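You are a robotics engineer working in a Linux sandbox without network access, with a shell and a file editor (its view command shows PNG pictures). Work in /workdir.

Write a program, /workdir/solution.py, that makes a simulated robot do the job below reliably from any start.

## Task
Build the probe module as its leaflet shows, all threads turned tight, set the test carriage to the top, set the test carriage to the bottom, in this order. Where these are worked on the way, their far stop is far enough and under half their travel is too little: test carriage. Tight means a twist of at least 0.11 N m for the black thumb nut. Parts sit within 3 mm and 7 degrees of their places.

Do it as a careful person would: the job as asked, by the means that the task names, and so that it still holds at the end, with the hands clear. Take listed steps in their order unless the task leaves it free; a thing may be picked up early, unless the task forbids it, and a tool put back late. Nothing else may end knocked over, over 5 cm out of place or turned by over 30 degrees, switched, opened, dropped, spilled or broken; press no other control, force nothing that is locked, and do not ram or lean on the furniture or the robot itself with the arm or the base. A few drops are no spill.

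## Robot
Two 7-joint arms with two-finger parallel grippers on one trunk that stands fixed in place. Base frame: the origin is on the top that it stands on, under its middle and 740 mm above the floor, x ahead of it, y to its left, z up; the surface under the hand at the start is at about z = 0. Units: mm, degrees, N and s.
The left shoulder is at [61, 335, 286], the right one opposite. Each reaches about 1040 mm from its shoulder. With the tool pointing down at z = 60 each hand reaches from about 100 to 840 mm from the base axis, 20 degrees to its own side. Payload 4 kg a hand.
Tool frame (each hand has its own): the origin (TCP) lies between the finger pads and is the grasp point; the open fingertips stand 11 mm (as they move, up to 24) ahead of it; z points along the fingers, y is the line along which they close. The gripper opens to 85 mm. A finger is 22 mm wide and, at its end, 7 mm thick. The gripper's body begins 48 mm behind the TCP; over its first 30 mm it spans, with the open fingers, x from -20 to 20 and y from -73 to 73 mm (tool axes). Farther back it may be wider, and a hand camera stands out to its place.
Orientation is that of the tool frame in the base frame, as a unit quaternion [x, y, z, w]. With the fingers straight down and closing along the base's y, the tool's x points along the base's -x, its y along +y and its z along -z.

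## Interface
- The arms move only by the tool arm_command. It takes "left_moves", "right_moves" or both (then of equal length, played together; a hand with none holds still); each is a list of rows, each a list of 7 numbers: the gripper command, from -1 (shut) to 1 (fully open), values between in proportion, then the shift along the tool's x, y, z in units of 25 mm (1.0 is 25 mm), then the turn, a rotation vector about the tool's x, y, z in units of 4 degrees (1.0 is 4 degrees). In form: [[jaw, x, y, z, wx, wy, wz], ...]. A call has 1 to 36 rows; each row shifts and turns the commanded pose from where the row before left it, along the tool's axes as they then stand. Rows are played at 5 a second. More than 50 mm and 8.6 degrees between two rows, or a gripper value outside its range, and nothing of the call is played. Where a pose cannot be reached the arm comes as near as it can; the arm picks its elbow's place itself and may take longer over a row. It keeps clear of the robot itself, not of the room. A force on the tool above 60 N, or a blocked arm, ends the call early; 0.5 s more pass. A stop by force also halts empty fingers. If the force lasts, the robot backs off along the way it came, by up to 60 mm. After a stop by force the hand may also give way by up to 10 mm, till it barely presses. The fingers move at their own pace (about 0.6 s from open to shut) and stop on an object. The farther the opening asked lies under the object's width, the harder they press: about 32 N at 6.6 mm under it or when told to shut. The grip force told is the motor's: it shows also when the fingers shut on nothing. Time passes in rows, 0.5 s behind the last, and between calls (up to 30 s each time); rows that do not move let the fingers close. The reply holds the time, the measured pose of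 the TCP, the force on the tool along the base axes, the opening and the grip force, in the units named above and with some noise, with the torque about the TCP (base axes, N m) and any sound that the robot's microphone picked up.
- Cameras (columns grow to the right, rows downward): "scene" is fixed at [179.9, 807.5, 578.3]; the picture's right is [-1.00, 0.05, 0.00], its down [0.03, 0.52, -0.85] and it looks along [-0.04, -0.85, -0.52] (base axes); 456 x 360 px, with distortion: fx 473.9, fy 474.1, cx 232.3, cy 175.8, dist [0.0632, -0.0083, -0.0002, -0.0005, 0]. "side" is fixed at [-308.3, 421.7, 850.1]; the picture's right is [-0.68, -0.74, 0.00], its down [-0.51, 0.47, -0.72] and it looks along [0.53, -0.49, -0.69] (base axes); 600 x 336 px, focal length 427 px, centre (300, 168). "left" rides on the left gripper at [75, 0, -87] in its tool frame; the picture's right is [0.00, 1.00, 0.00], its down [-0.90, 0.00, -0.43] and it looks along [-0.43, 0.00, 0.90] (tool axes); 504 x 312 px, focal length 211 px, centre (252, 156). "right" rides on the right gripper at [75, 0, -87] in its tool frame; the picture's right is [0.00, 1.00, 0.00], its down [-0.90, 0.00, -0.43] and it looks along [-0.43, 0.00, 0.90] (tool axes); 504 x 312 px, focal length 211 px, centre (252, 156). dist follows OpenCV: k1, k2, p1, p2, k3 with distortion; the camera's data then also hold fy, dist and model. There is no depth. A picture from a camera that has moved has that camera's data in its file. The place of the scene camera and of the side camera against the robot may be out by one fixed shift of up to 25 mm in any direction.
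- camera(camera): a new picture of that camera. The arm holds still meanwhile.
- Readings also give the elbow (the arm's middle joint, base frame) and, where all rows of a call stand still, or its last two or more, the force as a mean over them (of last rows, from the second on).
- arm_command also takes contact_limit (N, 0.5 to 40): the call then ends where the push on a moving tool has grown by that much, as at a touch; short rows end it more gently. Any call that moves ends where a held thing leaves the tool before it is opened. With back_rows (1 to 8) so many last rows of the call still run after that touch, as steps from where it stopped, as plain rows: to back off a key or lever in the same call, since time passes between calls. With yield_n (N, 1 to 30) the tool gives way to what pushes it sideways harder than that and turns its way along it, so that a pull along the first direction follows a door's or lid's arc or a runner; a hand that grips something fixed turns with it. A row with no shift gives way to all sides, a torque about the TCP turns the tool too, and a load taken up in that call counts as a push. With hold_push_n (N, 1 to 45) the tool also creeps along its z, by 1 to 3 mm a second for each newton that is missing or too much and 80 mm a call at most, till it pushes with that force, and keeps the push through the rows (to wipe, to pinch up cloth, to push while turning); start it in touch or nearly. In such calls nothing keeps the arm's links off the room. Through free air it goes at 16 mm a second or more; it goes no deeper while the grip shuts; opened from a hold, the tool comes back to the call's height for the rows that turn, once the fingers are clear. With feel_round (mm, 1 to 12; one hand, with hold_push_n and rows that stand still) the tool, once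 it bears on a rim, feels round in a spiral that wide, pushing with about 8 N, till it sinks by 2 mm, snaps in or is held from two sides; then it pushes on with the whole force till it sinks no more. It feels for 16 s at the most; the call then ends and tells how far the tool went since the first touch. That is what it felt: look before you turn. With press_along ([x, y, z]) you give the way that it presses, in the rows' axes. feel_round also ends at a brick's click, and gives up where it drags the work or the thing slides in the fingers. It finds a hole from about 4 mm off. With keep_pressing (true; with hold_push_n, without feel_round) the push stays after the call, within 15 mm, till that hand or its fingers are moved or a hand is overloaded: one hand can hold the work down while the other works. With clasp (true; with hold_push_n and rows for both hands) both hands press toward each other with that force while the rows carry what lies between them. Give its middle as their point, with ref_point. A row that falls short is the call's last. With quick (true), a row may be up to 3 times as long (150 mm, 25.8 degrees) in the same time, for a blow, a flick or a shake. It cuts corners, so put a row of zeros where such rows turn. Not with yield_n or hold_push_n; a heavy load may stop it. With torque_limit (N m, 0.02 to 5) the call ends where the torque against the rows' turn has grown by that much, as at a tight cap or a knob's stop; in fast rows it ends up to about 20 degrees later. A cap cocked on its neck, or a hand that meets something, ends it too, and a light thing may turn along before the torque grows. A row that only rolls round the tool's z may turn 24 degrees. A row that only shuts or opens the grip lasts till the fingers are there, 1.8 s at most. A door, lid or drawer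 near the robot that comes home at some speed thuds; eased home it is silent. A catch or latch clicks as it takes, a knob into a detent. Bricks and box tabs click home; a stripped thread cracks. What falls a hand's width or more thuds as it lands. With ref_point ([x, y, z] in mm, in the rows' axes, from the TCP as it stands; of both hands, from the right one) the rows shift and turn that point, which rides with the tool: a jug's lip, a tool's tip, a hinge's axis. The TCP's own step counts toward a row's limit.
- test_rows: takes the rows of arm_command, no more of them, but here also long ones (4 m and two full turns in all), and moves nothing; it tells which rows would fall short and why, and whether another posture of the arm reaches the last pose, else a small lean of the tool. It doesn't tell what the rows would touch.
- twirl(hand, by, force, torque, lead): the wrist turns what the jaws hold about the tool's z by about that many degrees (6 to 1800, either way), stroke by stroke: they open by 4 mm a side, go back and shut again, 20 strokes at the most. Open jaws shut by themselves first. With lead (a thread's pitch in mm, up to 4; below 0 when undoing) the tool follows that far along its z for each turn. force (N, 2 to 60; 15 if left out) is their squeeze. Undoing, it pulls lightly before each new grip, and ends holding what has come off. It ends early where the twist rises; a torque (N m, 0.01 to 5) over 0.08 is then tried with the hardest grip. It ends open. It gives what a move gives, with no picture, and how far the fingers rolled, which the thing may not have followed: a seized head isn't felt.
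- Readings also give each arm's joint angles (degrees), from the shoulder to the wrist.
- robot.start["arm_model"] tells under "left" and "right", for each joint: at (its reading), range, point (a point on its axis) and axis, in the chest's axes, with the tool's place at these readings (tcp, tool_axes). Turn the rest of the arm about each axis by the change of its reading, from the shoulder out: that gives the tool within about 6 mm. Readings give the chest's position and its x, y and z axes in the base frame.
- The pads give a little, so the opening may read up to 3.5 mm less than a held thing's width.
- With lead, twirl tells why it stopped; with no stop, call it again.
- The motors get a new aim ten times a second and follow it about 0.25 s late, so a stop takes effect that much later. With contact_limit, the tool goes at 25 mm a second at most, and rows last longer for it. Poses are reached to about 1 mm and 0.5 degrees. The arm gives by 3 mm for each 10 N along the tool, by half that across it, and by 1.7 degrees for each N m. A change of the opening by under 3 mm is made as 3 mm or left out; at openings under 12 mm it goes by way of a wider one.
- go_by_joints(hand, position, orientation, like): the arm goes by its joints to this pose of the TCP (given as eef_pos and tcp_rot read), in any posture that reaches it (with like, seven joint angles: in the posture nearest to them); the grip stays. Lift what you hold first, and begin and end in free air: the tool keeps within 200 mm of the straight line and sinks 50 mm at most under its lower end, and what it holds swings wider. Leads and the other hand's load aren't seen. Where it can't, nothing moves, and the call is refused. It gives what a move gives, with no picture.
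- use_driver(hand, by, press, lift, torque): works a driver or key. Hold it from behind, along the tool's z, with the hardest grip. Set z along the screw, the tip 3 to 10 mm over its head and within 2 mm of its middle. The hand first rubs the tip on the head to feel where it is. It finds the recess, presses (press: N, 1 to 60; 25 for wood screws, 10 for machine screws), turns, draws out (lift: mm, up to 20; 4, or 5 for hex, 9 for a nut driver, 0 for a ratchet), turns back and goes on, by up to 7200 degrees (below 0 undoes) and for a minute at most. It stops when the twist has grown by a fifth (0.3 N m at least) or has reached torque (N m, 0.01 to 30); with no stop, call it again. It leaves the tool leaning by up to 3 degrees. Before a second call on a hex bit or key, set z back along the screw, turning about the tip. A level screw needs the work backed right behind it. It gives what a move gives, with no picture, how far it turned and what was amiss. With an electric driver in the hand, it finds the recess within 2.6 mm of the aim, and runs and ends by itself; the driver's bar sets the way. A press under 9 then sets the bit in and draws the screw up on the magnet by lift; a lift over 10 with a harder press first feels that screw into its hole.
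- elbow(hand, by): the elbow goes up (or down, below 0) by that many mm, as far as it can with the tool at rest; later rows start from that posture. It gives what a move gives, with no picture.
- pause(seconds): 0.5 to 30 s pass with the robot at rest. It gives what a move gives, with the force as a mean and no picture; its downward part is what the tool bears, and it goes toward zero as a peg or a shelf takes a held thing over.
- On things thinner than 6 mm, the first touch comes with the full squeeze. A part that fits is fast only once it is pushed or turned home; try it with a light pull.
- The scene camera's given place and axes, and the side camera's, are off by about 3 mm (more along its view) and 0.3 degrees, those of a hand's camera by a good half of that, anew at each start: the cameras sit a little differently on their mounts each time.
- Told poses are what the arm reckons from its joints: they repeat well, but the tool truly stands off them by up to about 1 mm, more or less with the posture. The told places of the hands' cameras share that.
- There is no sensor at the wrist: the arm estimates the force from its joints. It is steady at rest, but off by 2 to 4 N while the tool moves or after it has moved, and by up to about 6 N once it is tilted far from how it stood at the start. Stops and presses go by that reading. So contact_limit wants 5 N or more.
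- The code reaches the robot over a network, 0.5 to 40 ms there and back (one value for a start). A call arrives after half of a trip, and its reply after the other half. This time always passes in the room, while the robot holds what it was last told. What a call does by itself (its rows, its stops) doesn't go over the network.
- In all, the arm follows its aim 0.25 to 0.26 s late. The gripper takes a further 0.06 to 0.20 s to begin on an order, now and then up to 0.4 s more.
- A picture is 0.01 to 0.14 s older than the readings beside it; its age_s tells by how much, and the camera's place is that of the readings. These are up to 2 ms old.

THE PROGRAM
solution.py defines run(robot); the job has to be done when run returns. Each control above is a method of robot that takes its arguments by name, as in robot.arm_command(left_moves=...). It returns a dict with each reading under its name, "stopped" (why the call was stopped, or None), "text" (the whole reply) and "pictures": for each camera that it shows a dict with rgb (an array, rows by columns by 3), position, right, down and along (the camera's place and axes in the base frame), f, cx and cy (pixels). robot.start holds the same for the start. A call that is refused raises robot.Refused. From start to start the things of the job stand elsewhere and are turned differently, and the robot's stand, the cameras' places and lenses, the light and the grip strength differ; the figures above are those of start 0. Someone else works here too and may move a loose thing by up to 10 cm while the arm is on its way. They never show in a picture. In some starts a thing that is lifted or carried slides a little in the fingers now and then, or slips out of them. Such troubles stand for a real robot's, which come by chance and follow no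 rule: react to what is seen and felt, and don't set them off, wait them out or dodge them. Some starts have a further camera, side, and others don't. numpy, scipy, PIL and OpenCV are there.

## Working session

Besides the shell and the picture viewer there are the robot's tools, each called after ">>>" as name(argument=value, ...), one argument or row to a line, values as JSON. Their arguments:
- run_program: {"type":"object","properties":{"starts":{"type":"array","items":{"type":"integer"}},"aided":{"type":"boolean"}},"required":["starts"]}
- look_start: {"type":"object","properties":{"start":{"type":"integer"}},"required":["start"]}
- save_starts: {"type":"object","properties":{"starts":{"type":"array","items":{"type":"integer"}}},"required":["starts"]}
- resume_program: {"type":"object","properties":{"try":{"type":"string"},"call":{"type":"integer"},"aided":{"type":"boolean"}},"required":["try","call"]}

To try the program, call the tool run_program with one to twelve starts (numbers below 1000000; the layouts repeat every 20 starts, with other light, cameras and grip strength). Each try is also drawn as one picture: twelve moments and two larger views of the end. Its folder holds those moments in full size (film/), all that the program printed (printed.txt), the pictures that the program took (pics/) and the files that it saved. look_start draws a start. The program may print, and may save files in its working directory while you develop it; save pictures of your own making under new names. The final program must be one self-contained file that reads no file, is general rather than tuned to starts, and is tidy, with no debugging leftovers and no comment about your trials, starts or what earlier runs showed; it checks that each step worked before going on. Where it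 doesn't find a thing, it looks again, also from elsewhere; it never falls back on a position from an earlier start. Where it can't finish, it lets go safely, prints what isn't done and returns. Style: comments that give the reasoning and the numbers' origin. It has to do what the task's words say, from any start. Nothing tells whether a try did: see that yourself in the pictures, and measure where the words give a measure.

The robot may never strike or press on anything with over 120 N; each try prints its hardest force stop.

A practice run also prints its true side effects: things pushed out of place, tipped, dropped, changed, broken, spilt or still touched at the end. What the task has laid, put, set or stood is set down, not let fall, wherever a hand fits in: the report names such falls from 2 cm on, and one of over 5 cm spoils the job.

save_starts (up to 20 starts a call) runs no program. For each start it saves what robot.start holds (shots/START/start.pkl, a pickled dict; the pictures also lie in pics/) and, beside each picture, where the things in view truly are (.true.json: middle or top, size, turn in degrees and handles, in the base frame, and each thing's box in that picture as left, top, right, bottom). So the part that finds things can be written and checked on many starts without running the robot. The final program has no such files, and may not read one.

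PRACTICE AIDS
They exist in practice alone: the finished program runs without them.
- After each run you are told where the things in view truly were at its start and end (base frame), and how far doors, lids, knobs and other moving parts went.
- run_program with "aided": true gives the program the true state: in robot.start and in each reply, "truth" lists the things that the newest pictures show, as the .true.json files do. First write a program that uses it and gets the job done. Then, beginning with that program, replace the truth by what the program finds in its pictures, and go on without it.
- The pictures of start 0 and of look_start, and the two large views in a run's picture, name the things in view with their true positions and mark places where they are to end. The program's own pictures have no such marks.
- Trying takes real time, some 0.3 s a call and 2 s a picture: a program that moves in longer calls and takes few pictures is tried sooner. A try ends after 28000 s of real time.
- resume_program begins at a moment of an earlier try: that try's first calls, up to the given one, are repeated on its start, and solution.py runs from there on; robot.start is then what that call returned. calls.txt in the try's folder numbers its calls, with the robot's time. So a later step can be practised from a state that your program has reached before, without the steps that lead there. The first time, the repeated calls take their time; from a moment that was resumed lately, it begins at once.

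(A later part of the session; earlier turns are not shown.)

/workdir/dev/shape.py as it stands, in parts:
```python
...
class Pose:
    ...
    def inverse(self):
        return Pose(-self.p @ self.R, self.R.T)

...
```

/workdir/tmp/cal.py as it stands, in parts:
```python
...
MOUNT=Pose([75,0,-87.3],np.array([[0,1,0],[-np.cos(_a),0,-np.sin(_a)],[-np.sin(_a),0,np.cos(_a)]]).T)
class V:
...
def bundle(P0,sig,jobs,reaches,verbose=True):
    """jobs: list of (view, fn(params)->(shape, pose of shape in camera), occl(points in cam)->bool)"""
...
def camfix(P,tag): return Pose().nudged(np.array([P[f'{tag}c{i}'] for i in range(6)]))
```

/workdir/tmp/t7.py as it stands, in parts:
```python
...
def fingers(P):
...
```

```bash
cd /workdir; cat dev/e4.py; cat tmp/cal.py; cat tmp/t5.py; cat tmp/t7.py
```

```text
import time
class A:
    def __init__(s,bot,name):
        s.bot=bot;s.name=name;s.ch=Chain(bot.robot.start['arm_model'][name],np.array(bot.robot.start['chest position']));s.jaw=1.
    p=property(lambda s:np.array(s.bot.last[s.name+'_eef_pos'],float))
    R=property(lambda s:Rotation.from_quat(s.bot.last[s.name+'_tcp_rot']).as_matrix())
    q=property(lambda s:np.array(s.bot.last[s.name+'_joint angles'],float))
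    F=property(lambda s:np.array(s.bot.last[s.name+'_wrist_force'],float))
    w=property(lambda s:s.bot.last[s.name+'_gripper_width'])
    def cmd(s,rows,**k):
        r=s.bot.robot.arm_command(**{s.name+'_moves':[[float(x) for x in r] for r in rows]},**k); s.bot.last=r
        if r['stopped']: print('STOP',r['stopped'])
        return r
    def line(s,p,R=None,step=40,still=1,**k):
        p=np.array(p,float);p0=s.p;R0=s.R;R=R0 if R is None else R
        rv=Rotation.from_matrix(R0.T@R).as_rotvec(degrees=True)
        n=int(max(1,np.ceil(np.linalg.norm(p-p0)/step),np.ceil(np.linalg.norm(rv)/8)))
        rows=[];Rc=R0
        for i in range(n):
            rows.append([s.jaw,*(Rc.T@(p-p0)/n/25),*(rv/n/4)]);Rc=Rc@Rotation.from_rotvec(rv/n,degrees=True).as_matrix()
        return s.cmd(rows+[[s.jaw,0,0,0,0,0,0]]*still,**k)
    def joints(s,p,R,sw=0):
        p=np.array(p,float)
        q,e=s.ch.postures(p[None],R[None],np.array([sw*1.]))
        t0=s.bot.last['time'];q0=s.q
        s.bot.last=r=s.bot.robot.go_by_joints(hand=s.name,position=p.tolist(),orientation=Rotation.from_matrix(R).as_quat().tolist(),like=q[0].tolist())
        print(s.name,'gbj',p,'dq',np.abs(q[0]-q0).max().round(),'dt',round(r['time']-t0,1),'err',(s.p-p).round(1),'qerr',(s.q-q[0]).round(1),r['stopped'])
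    def grip(s,w,n=1):
        s.jaw=float(np.clip(w/42.5-1,-1,1)); return s.cmd([[s.jaw,0,0,0,0,0,0]]*n)
    def shot(s):
        r=s.bot.robot.camera(camera=s.name); return r
class B:
    def __init__(s,robot):
        s.robot=robot;s.last=robot.start;s.L=A(s,'left');s.R=A(s,'right')
import sys,json,glob,pickle; sys.path.insert(0,'/workdir/dev')
from collections import namedtuple
from functools import cached_property
exec(open('/workdir/dev/kin.py').read()); exec(open('/workdir/dev/shape.py').read())
np.set_printoptions(precision=2,suppress=True,linewidth=170)
_a=np.radians(25.5)
MOUNT=Pose([75,0,-87.3],np.array([[0,1,0],[-np.cos(_a),0,-np.sin(_a)],[-np.sin(_a),0,np.cos(_a)]]).T)
class V:
    def __init__(s,f):
        c=json.load(open(f[:-4]+'.json')); s.name=f; s.arm='left' if 'left' in f else 'right'
        s.bgr=cv2.imread(f); s.f=c['f']; s.c=np.array([c['cx']-.5,c['cy']-.5])
        s.told=Pose(c['position'],Rotation.from_matrix(np.array([c['right'],c['down'],c['along']]).T).as_matrix())
        s.tool=s.told@MOUNT.inverse
    @cached_property
    def g(s):
        im=cv2.GaussianBlur(s.bgr.astype(np.float32),(0,0),0.6)
        return cv2.Scharr(im,-1,1,0)/32,cv2.Scharr(im,-1,0,1)/32
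    def px(s,q): return q[...,:2]/q[...,2:]*s.f+s.c
def edges(v,uv,n,reach):
    t=np.arange(-reach-.5,reach+.6,.25); m=(uv[:,None]+t[None,:,None]*n[:,None]).astype(np.float32)
    gx,gy=[cv2.remap(g,m[...,0],m[...,1],cv2.INTER_CUBIC) for g in v.g]
    a=np.linalg.norm(gx*n[:,0,None,None]+gy*n[:,1,None,None],axis=2)
    b=np.linalg.norm(gx*n[:,1,None,None]-gy*n[:,0,None,None],axis=2)
    pk=np.zeros_like(a,bool); pk[:,2:-2]=(a[:,2:-2]>=a[:,1:-3])&(a[:,2:-2]>a[:,3:-1])&(a[:,2:-2]>2*b[:,2:-2])
    sc=pk*np.sqrt(a)*np.exp(-(t/reach)**2); k=sc.argmax(1).clip(2,len(t)-3); i=np.arange(len(k))
    y0,y1,y2=a[i,k-2],a[i,k],a[i,k+2]
    off=t[k]+.5*np.clip(.5*(y0-y2)/np.minimum(y0-2*y1+y2,-1e-6),-1,1)
    return off,(sc.max(1)>0)*y1**2/(y1**2+8**2)
def HAND(w=85,m=2):
    tip=11+np.sqrt(57.5**2-(w/2-5.7)**2)-44; s=[box(-20,20,-40,40,-100,-47)]
    for k in(1,-1): s+=[box(-11-m,11+m,k*(w/2-m),k*(w/2+9+m),tip-38,tip+m),box(-21,21,k*(w/2-2),k*75,-80,tip-35),box(-21,21,k*10,k*(w/2),-80,tip-50)]
    return Shape(s)
def bundle(P0,sig,jobs,reaches,verbose=True):
    """jobs: list of (view, fn(params)->(shape, pose of shape in camera), occl(points in cam)->bool)"""
    keys=list(P0); x0=np.array([P0[k] for k in keys],float); x=x0.copy(); sg=np.array([sig(k) for k in keys])
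    for reach in reaches:
        H=np.diag(1/sg**2); g=(x0-x)/sg**2; tot=0;ws=0;dbg=[]
        for v,fn,occ in jobs:
            used=set()
            class D(dict):
                def __getitem__(s,k): used.add(k); return dict.__getitem__(s,k)
            def pts(xx):
                sh,T=fn(D(zip(keys,xx))); p,w,o=sh.outline(T.inverse.p); return sh,T,p,w
            sh,T,p,w=pts(x); q=T@p; uv=v.px(q); tg=v.px(T@(p+.1*w))-uv
            ok=(sh.hit(T.inverse.p,p).min(1)>1)&(q[:,2]>10)&(uv>4).all(1)&(uv<[499,307]).all(1)&(np.linalg.norm(tg,axis=1)>.1*.25*v.f/q[:,2])
            if occ: ok&=~occ(q,p)
            if ok.sum()<5: continue
            n=unit(tg[ok])[:,::-1]*[1,-1]; off,wt=edges(v,uv[ok],n,reach)
            wt=wt/(1+(off/(reach*.3))**2)**2/0.3**2/4
            J=np.zeros((ok.sum(),len(x)))
            for k in list(used):
                j=keys.index(k); xx=x.copy(); xx[j]+=1e-4; _,T2,p2,_=pts(xx)
                if len(p2)==len(p): J[:,j]=((v.px(T2@p2)-uv)[ok]*n).sum(1)/1e-4
            H+=J.T@(J*wt[:,None]); g+=J.T@(wt*off); tot+=(wt*off**2).sum(); ws+=wt.sum(); dbg.append((v,uv[ok],n,off,wt))
        x+=np.linalg.solve(H,g)
        if verbose: print('reach',reach,'rms',round(np.sqrt(tot/ws),3),'w',round(ws))
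    sd=np.sqrt(np.diag(np.linalg.inv(H)))
    return dict(zip(keys,x)),dict(zip(keys,sd)),dbg
def draw(dbg,ix,out,size=700,cols=3):
    ims=[]
    for i in ix:
        v,uv,n,off,wt=dbg[i]; c=(uv.min(0)+uv.max(0))/2; h=(uv.max(0)-uv.min(0)).max()/2+8; s=size/2/h
        M=np.array([[s,0,size/2-s*c[0]],[0,s,size/2-s*c[1]]]); im=cv2.warpAffine((255*(v.bgr/255.)**.7).astype(np.uint8),M,(size,size),flags=cv2.INTER_CUBIC)
        for a,w in zip(uv,wt): cv2.circle(im,tuple(((a-c)*s+size/2).round().astype(int)),1,(0,200,0) if w>1 else (0,0,255),-1)
        ims.append(im)
    while len(ims)%cols: ims.append(0*ims[0])
    cv2.imwrite(out,np.vstack([np.hstack(ims[i:i+cols]) for i in range(0,len(ims),cols)]))
def camfix(P,tag): return Pose().nudged(np.array([P[f'{tag}c{i}'] for i in range(6)]))
from cal import *
def stand(P):
    z=P['top']; L=P['pl']
    s=[box(-L,L,-P['pw'],P['pw'],P['under'],z),
       box(P['s0'],P['s1'],-P['sw'],P['sw'],z,P['sz']),
       box(P['m']-P['mo'],P['m']+P['mo'],-P['mo'],P['mo'],z,P['mz'],well=(P['mi'],P['mi'])),
       rod(P['r'],z,P['stz'],at=(-P['d'],0)),rod(P['r'],z,P['stz'],at=(P['d2'],0)),
       rod(P['hr'],z-.01,z+.01,at=(P['hx'],0)),
       box(L,P['b0'],-P['aw'],P['aw'],P['az0'],P['az1']),
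       box(P['b0'],P['b1'],-P['bw'],P['bw'],P['bz0'],P['bz1']),
       rod(P['gr'],P['g0'],P['g1'],at=(P['gx'],P['gz']),axes=turn([1,0,0],90.)),
       box(P['f0'],P['f1'],-P['fw'],P['fw'],0,P['fz']),
       box(P['t0'],P['t1'],-P['tw'],P['tw'],P['tz0'],P['tz1']),
       box(P['c0'],P['c1'],-P['cw'],P['cw'],P['fz'],P['tz0']),
       rod(P['rr'],P['fz'],P['tz0'],at=(P['rx'],P['ry'])),rod(P['rr'],P['fz'],P['tz0'],at=(P['rx'],-P['ry']))]
    return Shape(s,3)
P=dict(X=293,Y=53,yaw=0,top=56,pl=63,pw=30,under=48,s0=-6,s1=2,sw=20,sz=66,m=21,mo=17,mi=14.5,mz=64,r=3,stz=131,d=50,hr=6.3,hx=-24,
  b0=113,b1=135,aw=19,az0=46,az1=56,bw=37,bz0=36,bz1=105,gr=8,g0=33,g1=78,gx=86,gz=51,f0=97,f1=172,fw=50,fz=10,t0=112,t1=162,tw=40,tz0=270,tz1=278,c0=140,c1=158,cw=20,rr=4,rx=124,ry=27)
if __name__=='__main__':
  from geo import tri,cam
  p='../runs/006_start0/pics/'; c={n:cam(p+n+'_left') for n in('048','055','059','005','015')}
  o=np.array([293,53,0])
  print('top',tri([(c['055'],206,107),(c['059'],95,109),(c['005'],170,225)])[0]-o,tri([(c['055'],295,158),(c['059'],197,159),(c['005'],238,258)])[0]-o)
  print('foot',tri([(c['055'],281,67),(c['059'],233,68),(c['005'],252,134),(c['015'],295,200)])[0]-o,tri([(c['059'],233,104),(c['005'],252,163),(c['015'],292,241),(c['048'],355,69)])[0]-o)
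  print('block',tri([(c['055'],276,83),(c['059'],220,85),(c['005'],244,158),(c['015'],291,275)])[0]-o, tri([(c['048'],334,144),(c['005'],243,168)])[0]-o)
from cal import *
class Seg:
    def __init__(s,segs): s.segs=segs
    def outline(s,eye):
        P=[];W=[]
        for a,b,n in s.segs:
            a=np.array(a,float);b=np.array(b,float);t=(np.arange(n)+1)/(n+1); P.append(a+t[:,None]*(b-a));W.append(np.tile(unit(b-a),(n,1)))
        return np.vstack(P),np.vstack(W),None
    def hit(s,e,p): return np.full((len(p),1),np.inf)
def fingers(P):
    s=[]
    for k in (1,-1):
        s+=[((11,k*P['yi'],P['zt']),(11,k*P['yo'],P['zt']),6),
            ((-9,k*P['yi'],P['zt2']),(9,k*P['yi'],P['zt2']),12),
            ((-11,k*P['yi'],-24),(-11,k*P['yi'],8),18),
            ((11,k*P['yl'],-24),(11,k*P['yl'],9),18),
            ((11,k*P['yo'],-24),(11,k*P['yo2'],9),18),
            ((11,k*P['yl'],P['zb']),(11,k*P['yo'],P['zb']),6),
            ((P['px'],k*9,P['pz']),(P['px'],k*17,P['pz']),10),
            ((P['px'],k*1,P['v0']),(P['px'],k*7,P['v1']),8)]
    return Seg(s)
if __name__=='__main__':
  P=dict(yi=42.6,yo=49.5,yo2=49.5,yl=43,zb=-26.5,zt=11,zt2=11,px=-10,pz=-48.5,v0=-50,v1=-48.5)
  # start the palm on the mean picture's edge
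  v=V('../shots/0/pics/000_left.png')
  for px in(-19.5,-12,0,12,19.5):
    print(px,[ (z,v.px(MOUNT.inverse@np.array([px,18.5,z])).round(1).tolist()) for z in(-40,-48.5,-55)])
  m=np.mean([cv2.imread(f) for f in glob.glob('../shots/*/pics/000_left.png')+glob.glob('../shots/*/pics/000_right.png')],0)
  g=m.mean(2); print([ (u,int(np.argmin(np.diff(g[270:,u]))+270)) for u in(205,215,225,240,251,265,280,290,298)])
```

View /workdir/start0/pics/000_scene.png

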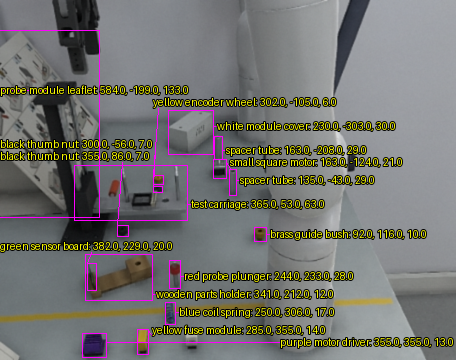

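View /workdir/start0/pics/000_left.png

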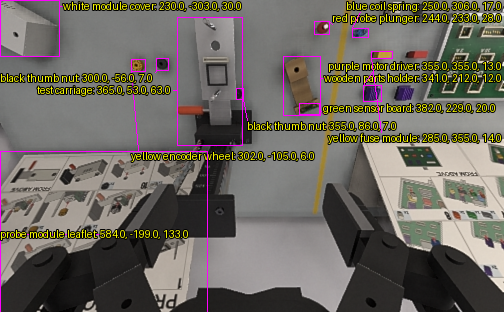

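```bash
cd /workdir; ls runs/002_start0/pics | grep png | tr '\n' ' '; echo; ls runs/003_start0/pics | grep png | tr '\n' ' '; cat tmp/crop.py tmp/up.py; cat shots/0/pics/000_left.true.json | head -50; cd tmp; python up.py a.png 2 ../runs/003_start0/pics/{023,026,030,032}_left.png
```

```text
000_left.png 000_right.png 000_scene.png 000_side.png 002_right.png 004_right.png 007_right.png 009_right.png 011_right.png 013_right.png 015_right.png 018_right.png 020_right.png 022_right.png 024_right.png 027_right.png 029_right.png 
000_left.png 000_right.png 000_scene.png 000_side.png 003_left.png 005_left.png 008_left.png 010_left.png 012_left.png 015_left.png 017_left.png 021_left.png 023_left.png 026_left.png 028_left.png 030_left.png 032_left.png 036_left.png 038_left.png 044_right.png 046_right.png 049_right.png 051_right.png 054_right.png 056_right.png 059_right.png 061_right.png 063_right.png 066_right.png 069_right.png 071_right.png import sys,cv2,numpy as np
# crop.py out scale cols file:x0,y0,x1,y1 ...
out=sys.argv[1]; s=float(sys.argv[2]); c=int(sys.argv[3]); ims=[]
for a in sys.argv[4:]:
    f,b=a.split(':'); x0,y0,x1,y1=map(int,b.split(','))
    i=cv2.imread(f)[y0:y1,x0:x1]; i=cv2.resize(i,None,fx=s,fy=s,interpolation=cv2.INTER_CUBIC)
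    i=(255*(i/255.)**0.75).astype(np.uint8)
    for x in range((x0//10+1)*10,x1,10):
        cv2.line(i,(int((x-x0+.5)*s),0),(int((x-x0+.5)*s),6),(0,0,255),1)
        if x%20==0: cv2.putText(i,str(x),(int((x-x0+.5)*s)-12,18),0,0.4,(0,0,255))
    for y in range((y0//10+1)*10,y1,10):
        cv2.line(i,(0,int((y-y0+.5)*s)),(6,int((y-y0+.5)*s)),(0,0,255),1)
        if y%20==0: cv2.putText(i,str(y),(8,int((y-y0+.5)*s)+4),0,0.4,(0,0,255))
    ims.append(i)
W=max(i.shape[1] for i in ims);H=max(i.shape[0] for i in ims); r=(len(ims)+c-1)//c
o=np.zeros((H*r,W*c,3),np.uint8)
for k,i in enumerate(ims): o[(k//c)*H:(k//c)*H+i.shape[0],(k%c)*W:(k%c)*W+i.shape[1]]=i
cv2.imwrite(out,o)
import sys,cv2,numpy as np
# usage: up.py out scale files...
out=sys.argv[1]; s=float(sys.argv[2]); fs=sys.argv[3:]
ims=[cv2.imread(f) for f in fs]
ims=[cv2.resize(i,None,fx=s,fy=s,interpolation=cv2.INTER_CUBIC) for i in ims]
W=max(i.shape[1] for i in ims);H=max(i.shape[0] for i in ims)
n=len(ims); c=1 if n==1 else (2 if n<=6 else (3 if n<=12 else 4)); r=(n+c-1)//c
o=np.zeros((H*r,W*c,3),np.uint8)
for k,i in enumerate(ims):
    o[(k//c)*H:(k//c)*H+i.shape[0],(k%c)*W:(k%c)*W+i.shape[1]]=i
cv2.imwrite(out,o)
{"time_s": 0.0, "things": [{"name": "brass guide bush", "centre": [92.0, 116.0, 10.0], "size": [22.0, 22.0, 20.0], "yaw": -79.0, "tilt": 0, "foot_top_z": [0.0, 20.0]}, {"name": "red probe plunger", "centre": [244.0, 233.0, 28.0], "size": [18.0, 18.0, 56.0], "yaw": -174.0, "tilt": 0, "foot_top_z": [0.0, 56.0], "box": [314, 21, 329, 34]}, {"name": "blue coil spring", "centre": [250.0, 306.0, 17.0], "size": [12.0, 12.0, 34.0], "yaw": 58.0, "tilt": 0, "foot_top_z": [0.0, 34.0], "box": [352, 28, 368, 37]}, {"name": "green sensor board", "centre": [382.0, 229.0, 20.0], "size": [36.0, 5.0, 40.0], "yaw": -67.0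, "tilt": 0, "foot_top_z": [0.0, 40.0], "box": [299, 103, 319, 114]}, {"name": "small square motor", "centre": [163.0, -124.0, 21.0], "size": [28.0, 28.0, 42.0], "yaw": 91.0, "tilt": 0, "foot_top_z": [0.0, 42.0]}, {"name": "spacer tube", "centre": [135.0, -43.0, 29.0], "size": [15.0, 15.0, 58.0], "yaw": -44.0, "tilt": 0, "foot_top_z": [0.0, 58.0]}, {"name": "spacer tube", "centre": [163.0, -208.0, 29.0], "size": [15.0, 15.0, 58.0], "yaw": 21.0, "tilt": 0, "foot_top_z": [0.0, 58.0]}, {"name": "white module cover", "centre": [230.0, -303.0, 30.0], "size": [56.0, 124.0, 61.0], "yaw": 149.0, "tilt": 0, "foot_top_z": [0.0, 61.0], "box": [0, 0, 59, 56]}, {"name": "yellow encoder wheel", "centre": [302.0, -105.0, 6.0], "size": [21.0, 21.0, 12.0], "yaw": 110.0, "tilt": 0, "foot_top_z": [0.0, 12.0], "box": [131, 59, 145, 71]}, {"name": "black thumb nut", "centre": [355.0, 86.0, 7.0], "size": [20.0, 20.0, 14.0], "yaw": 80.0, "tilt": 0, "foot_top_z": [0.0, 14.0], "box": [236, 88, 243, 99]}, {"name": "black thumb nut", "centre": [300.0, -56.0, 7.0], "size": [20.0, 20.0, 14.0], "yaw": -7.0, "tilt": 0, "foot_top_z": [0.0, 14.0], "box": [156, 58, 168, 70]}, {"name": "test carriage", "centre": [365.0, 53.0, 63.0], "handles": [[379.0, -3.0, 51.0]], "moves": "slides", "axis": [0.0, 0.0, 1.0], "now": 0.0, "shut_open": [0.0, 150.0], "box": [177, 17, 242, 145]}, {"name": "probe module leaflet", "centre": [584.0, -199.0, 133.0], "size": [420.0, 193.0, 265.0], "yaw": -89.0, "tilt": 0, "foot_top_z": [0.0, 265.0], "box": [0, 151, 207, 312]}, {"name": "wooden parts holder", "centre": [341.0, 212.0, 12.0], "size": [50.0, 103.0, 24.0], "yaw": -67.0, "tilt": 0, "foot_top_z": [0.0, 24.0], "box": [283, 56, 320, 115]}, {"name": "purple motor driver", "centre": [355.0, 355.0, 13.0], "size": [22.0, 30.0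, 26.0], "yaw": -90.0, "tilt": 0, "foot_top_z": [0.0, 26.0], "box": [363, 85, 381, 101]}, {"name": "yellow fuse module", "centre": [285.0, 355.0, 14.0], "size": [24.0, 12.0, 27.0], "yaw": -90.0, "tilt": 0, "foot_top_z": [0.0, 27.0], "box": [371, 51, 392, 58]}]}
```

View /workdir/tmp/a.png

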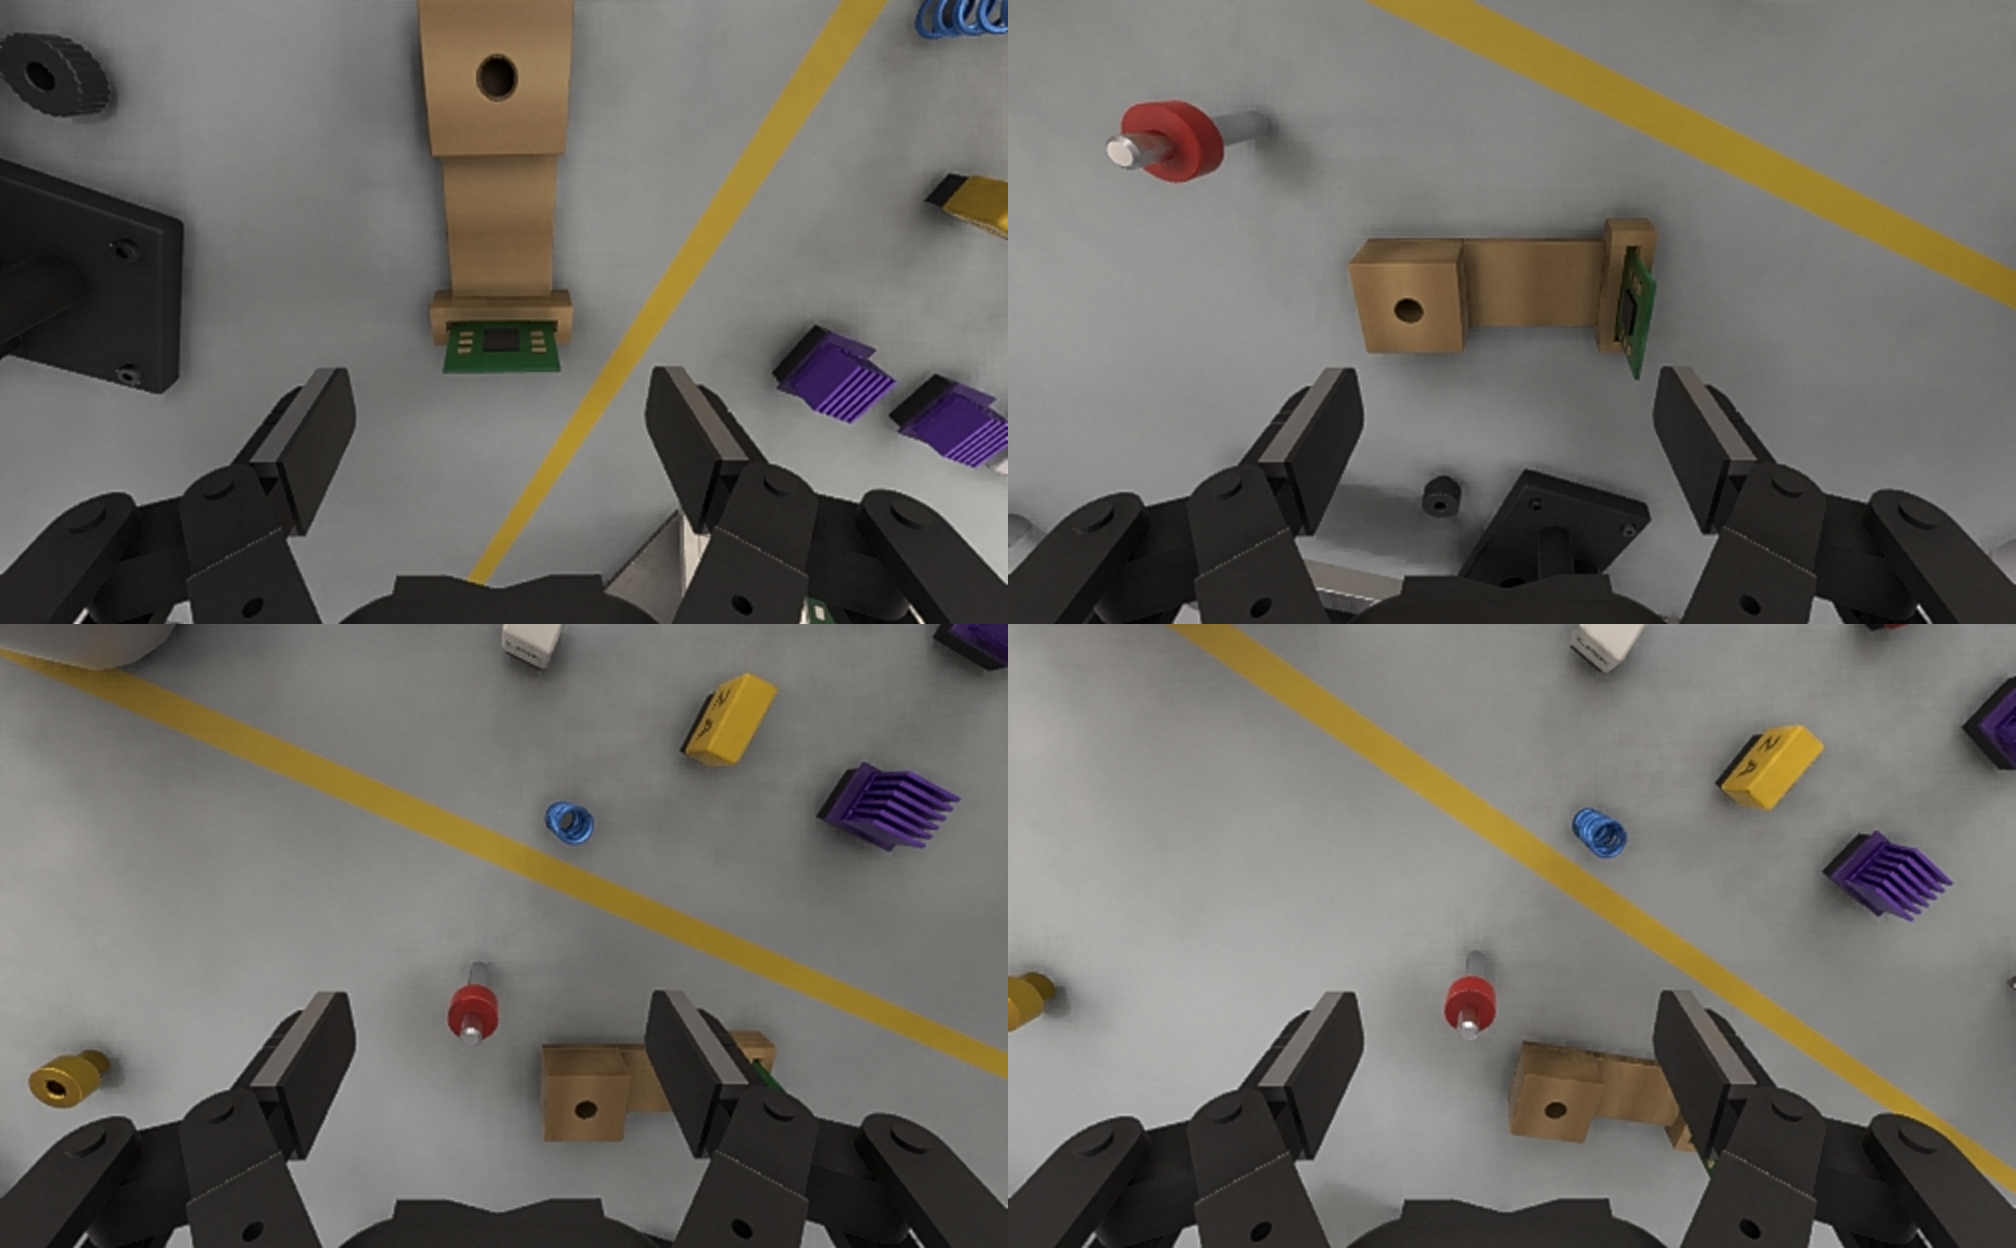

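```bash
cd /workdir/tmp; python up.py a.png 2 ../runs/003_start0/pics/{046,054,056,069}_right.png; python up.py b.png 2 ../runs/006_start0/pics/{005,015,048,055}_left.png
```

```text
(no output)
```

View /workdir/tmp/a.png

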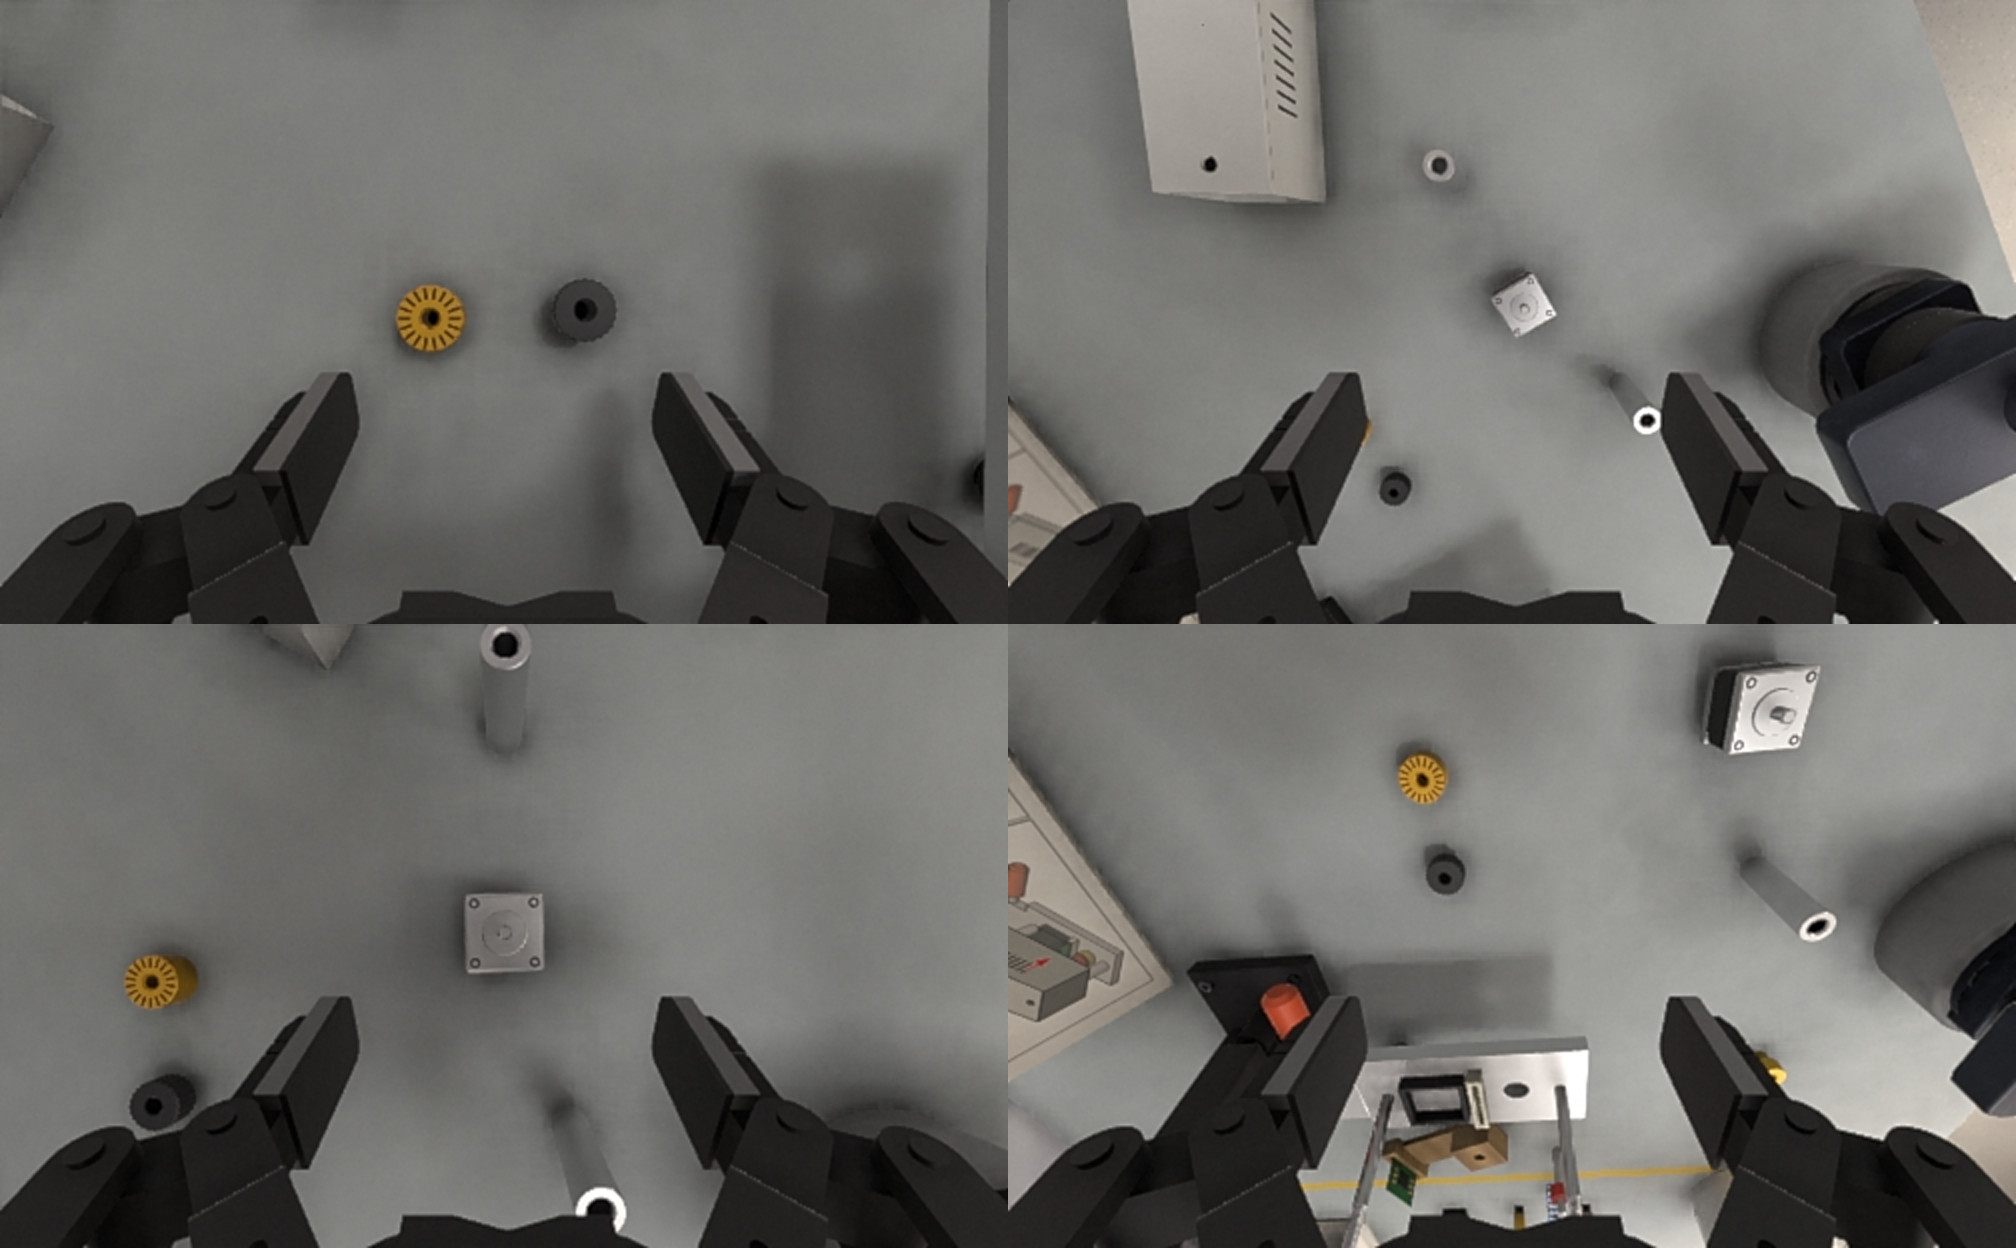

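View /workdir/tmp/b.png

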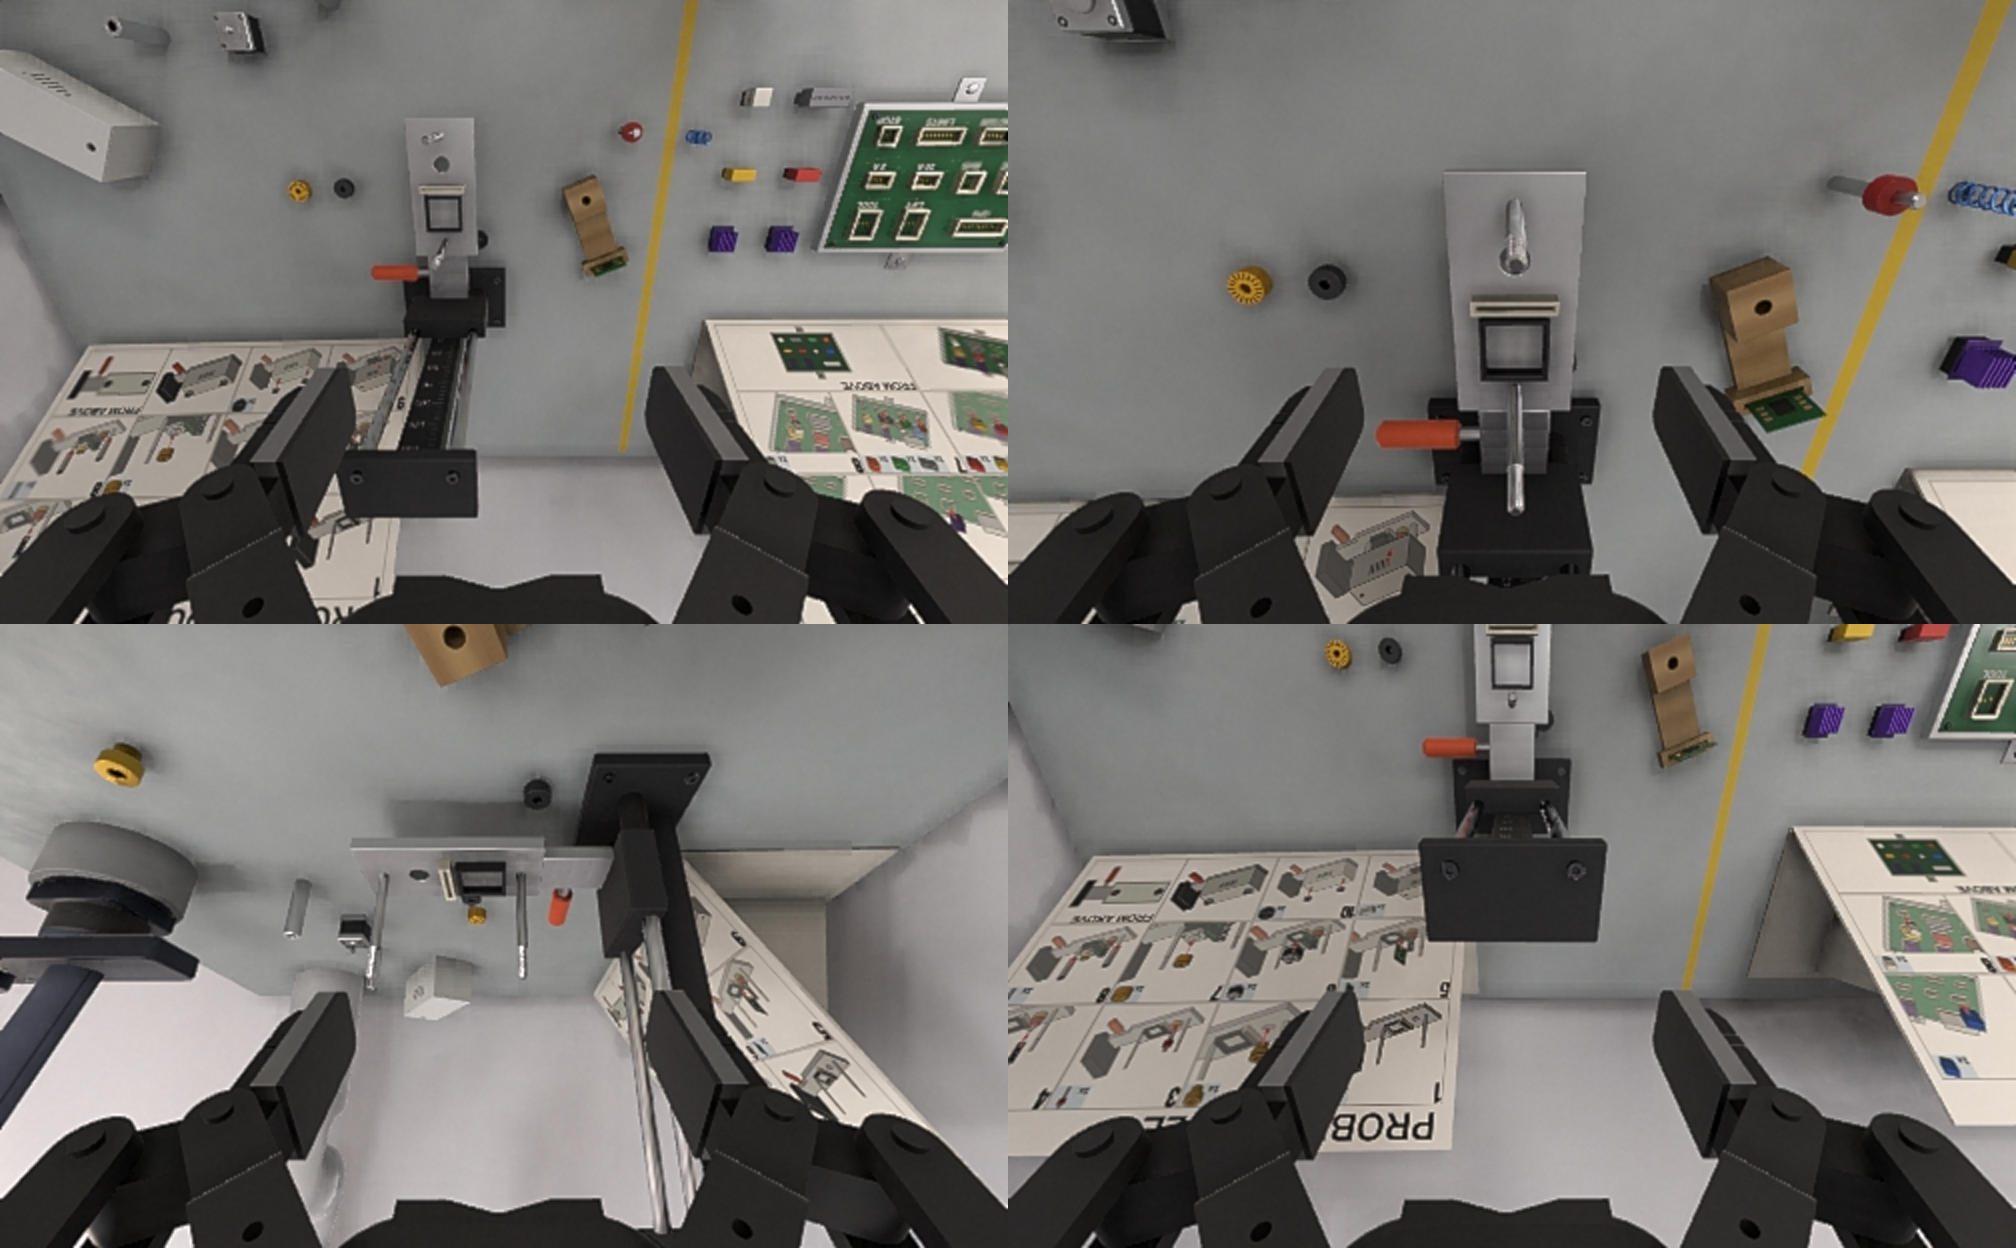

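```bash
cd /workdir/tmp; export OMP_NUM_THREADS=1 OPENBLAS_NUM_THREADS=1; cat > t8.py <<'E'
from t7 import *
P=dict(yi=42.6,yo=49.5,yo2=49.5,yl=43,zb=-26.5,zt=11,zt2=11,px=12,pz=-48.5,v0=-51,v1=-48.5)
fs=sorted(glob.glob('../shots/*/pics/000_left.png')+glob.glob('../shots/*/pics/000_right.png'))
vs=[V(f) for f in fs]
print(MOUNT.p,[ (vs[0].told.inverse@vs[0].tool).p])
def job(i):
    def fn(P):
        return fingers(P),(MOUNT@camfix(P,str(i))).inverse
    return (vs[i],fn,None)
ix=range(0,80,7)
for i in ix:
    for k in range(6): P[f'{i}c{k}']=0
sig=lambda k:(1.5 if int(k[-1])<3 else .2) if 'c' in k else 1.
Q,sd,dbg=bundle(P,sig,[job(i) for i in ix],[9,7,5,4,3,2,2,1.5])
print({k:round(v,2) for k,v in Q.items() if 'c' not in k})
for i in ix: print(i,np.array([Q[f'{i}c{k}'] for k in range(6)]),np.array([sd[f'{i}c{k}'] for k in range(6)]))
ims=[]
for v,uv,n,off,wt in dbg[:4]:
    s=4;im=cv2.resize((255*(v.bgr[170:,100:404]/255.)**.6).astype(np.uint8),None,fx=s,fy=s,interpolation=cv2.INTER_CUBIC)
    for a,w in zip(uv,wt): cv2.circle(im,tuple(((a-[100,170]+.5)*s).round().astype(int)),1,(0,200,0) if w>1 else (0,0,255),-1)
    ims.append(im)
cv2.imwrite('a.png',np.vstack(ims[:3]))
E
python t8.py
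```

```text
[ 75.    0.  -87.3] [array([  0.  ,  30.11, 111.08])]
reach 9 rms 1.664 w 2361
reach 7 rms 0.754 w 4052
reach 5 rms 0.304 w 4937
reach 4 rms 0.212 w 5079
reach 3 rms 0.174 w 4984
reach 2 rms 0.149 w 4692
reach 2 rms 0.147 w 4691
reach 1.5 rms 0.133 w 4394
{'yi': np.float64(42.99), 'yo': np.float64(49.7), 'yo2': np.float64(49.54), 'yl': np.float64(44.36), 'zb': np.float64(-25.39), 'zt': np.float64(8.73), 'zt2': np.float64(12.3), 'px': np.float64(11.91), 'pz': np.float64(-48.62), 'v0': np.float64(-50.43), 'v1': np.float64(-48.81)}
0 [ 0.79  1.45 -0.01 -0.04  0.13  0.18] [0.26 0.33 0.4  0.14 0.11 0.07]
7 [-0.4  -1.94 -0.65 -0.15 -0.01 -0.06] [0.28 0.34 0.39 0.14 0.12 0.07]
14 [-0.61  0.63 -0.39  0.11 -0.02  0.01] [0.27 0.34 0.4  0.15 0.11 0.07]
21 [ 0.41 -0.07  0.48 -0.03 -0.06 -0.04] [0.36 0.38 0.43 0.17 0.15 0.16]
28 [-0.32 -0.55  0.8   0.13 -0.09 -0.07] [0.26 0.33 0.39 0.13 0.11 0.07]
35 [ 1.12  0.31  2.2  -0.05  0.01 -0.19] [0.25 0.32 0.38 0.13 0.1  0.07]
42 [ 0.79  0.98 -0.44  0.12  0.01  0.08] [0.26 0.33 0.4  0.14 0.11 0.07]
49 [-1.98  0.4  -2.01 -0.15 -0.07 -0.02] [0.29 0.34 0.4  0.13 0.12 0.07]
56 [-0.99  0.54  1.25 -0.07  0.03 -0.04] [0.26 0.34 0.39 0.15 0.11 0.08]
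63 [ 1.77  0.55 -0.38 -0.07  0.05 -0.05] [0.27 0.34 0.4  0.15 0.11 0.08]
70 [ 0.75 -0.81 -2.61  0.13 -0.05  0.05] [0.27 0.34 0.4  0.14 0.11 0.07]
77 [ 0.38  0.19  1.85  0.11  0.07 -0.01] [0.27 0.34 0.39 0.15 0.12 0.08]
```

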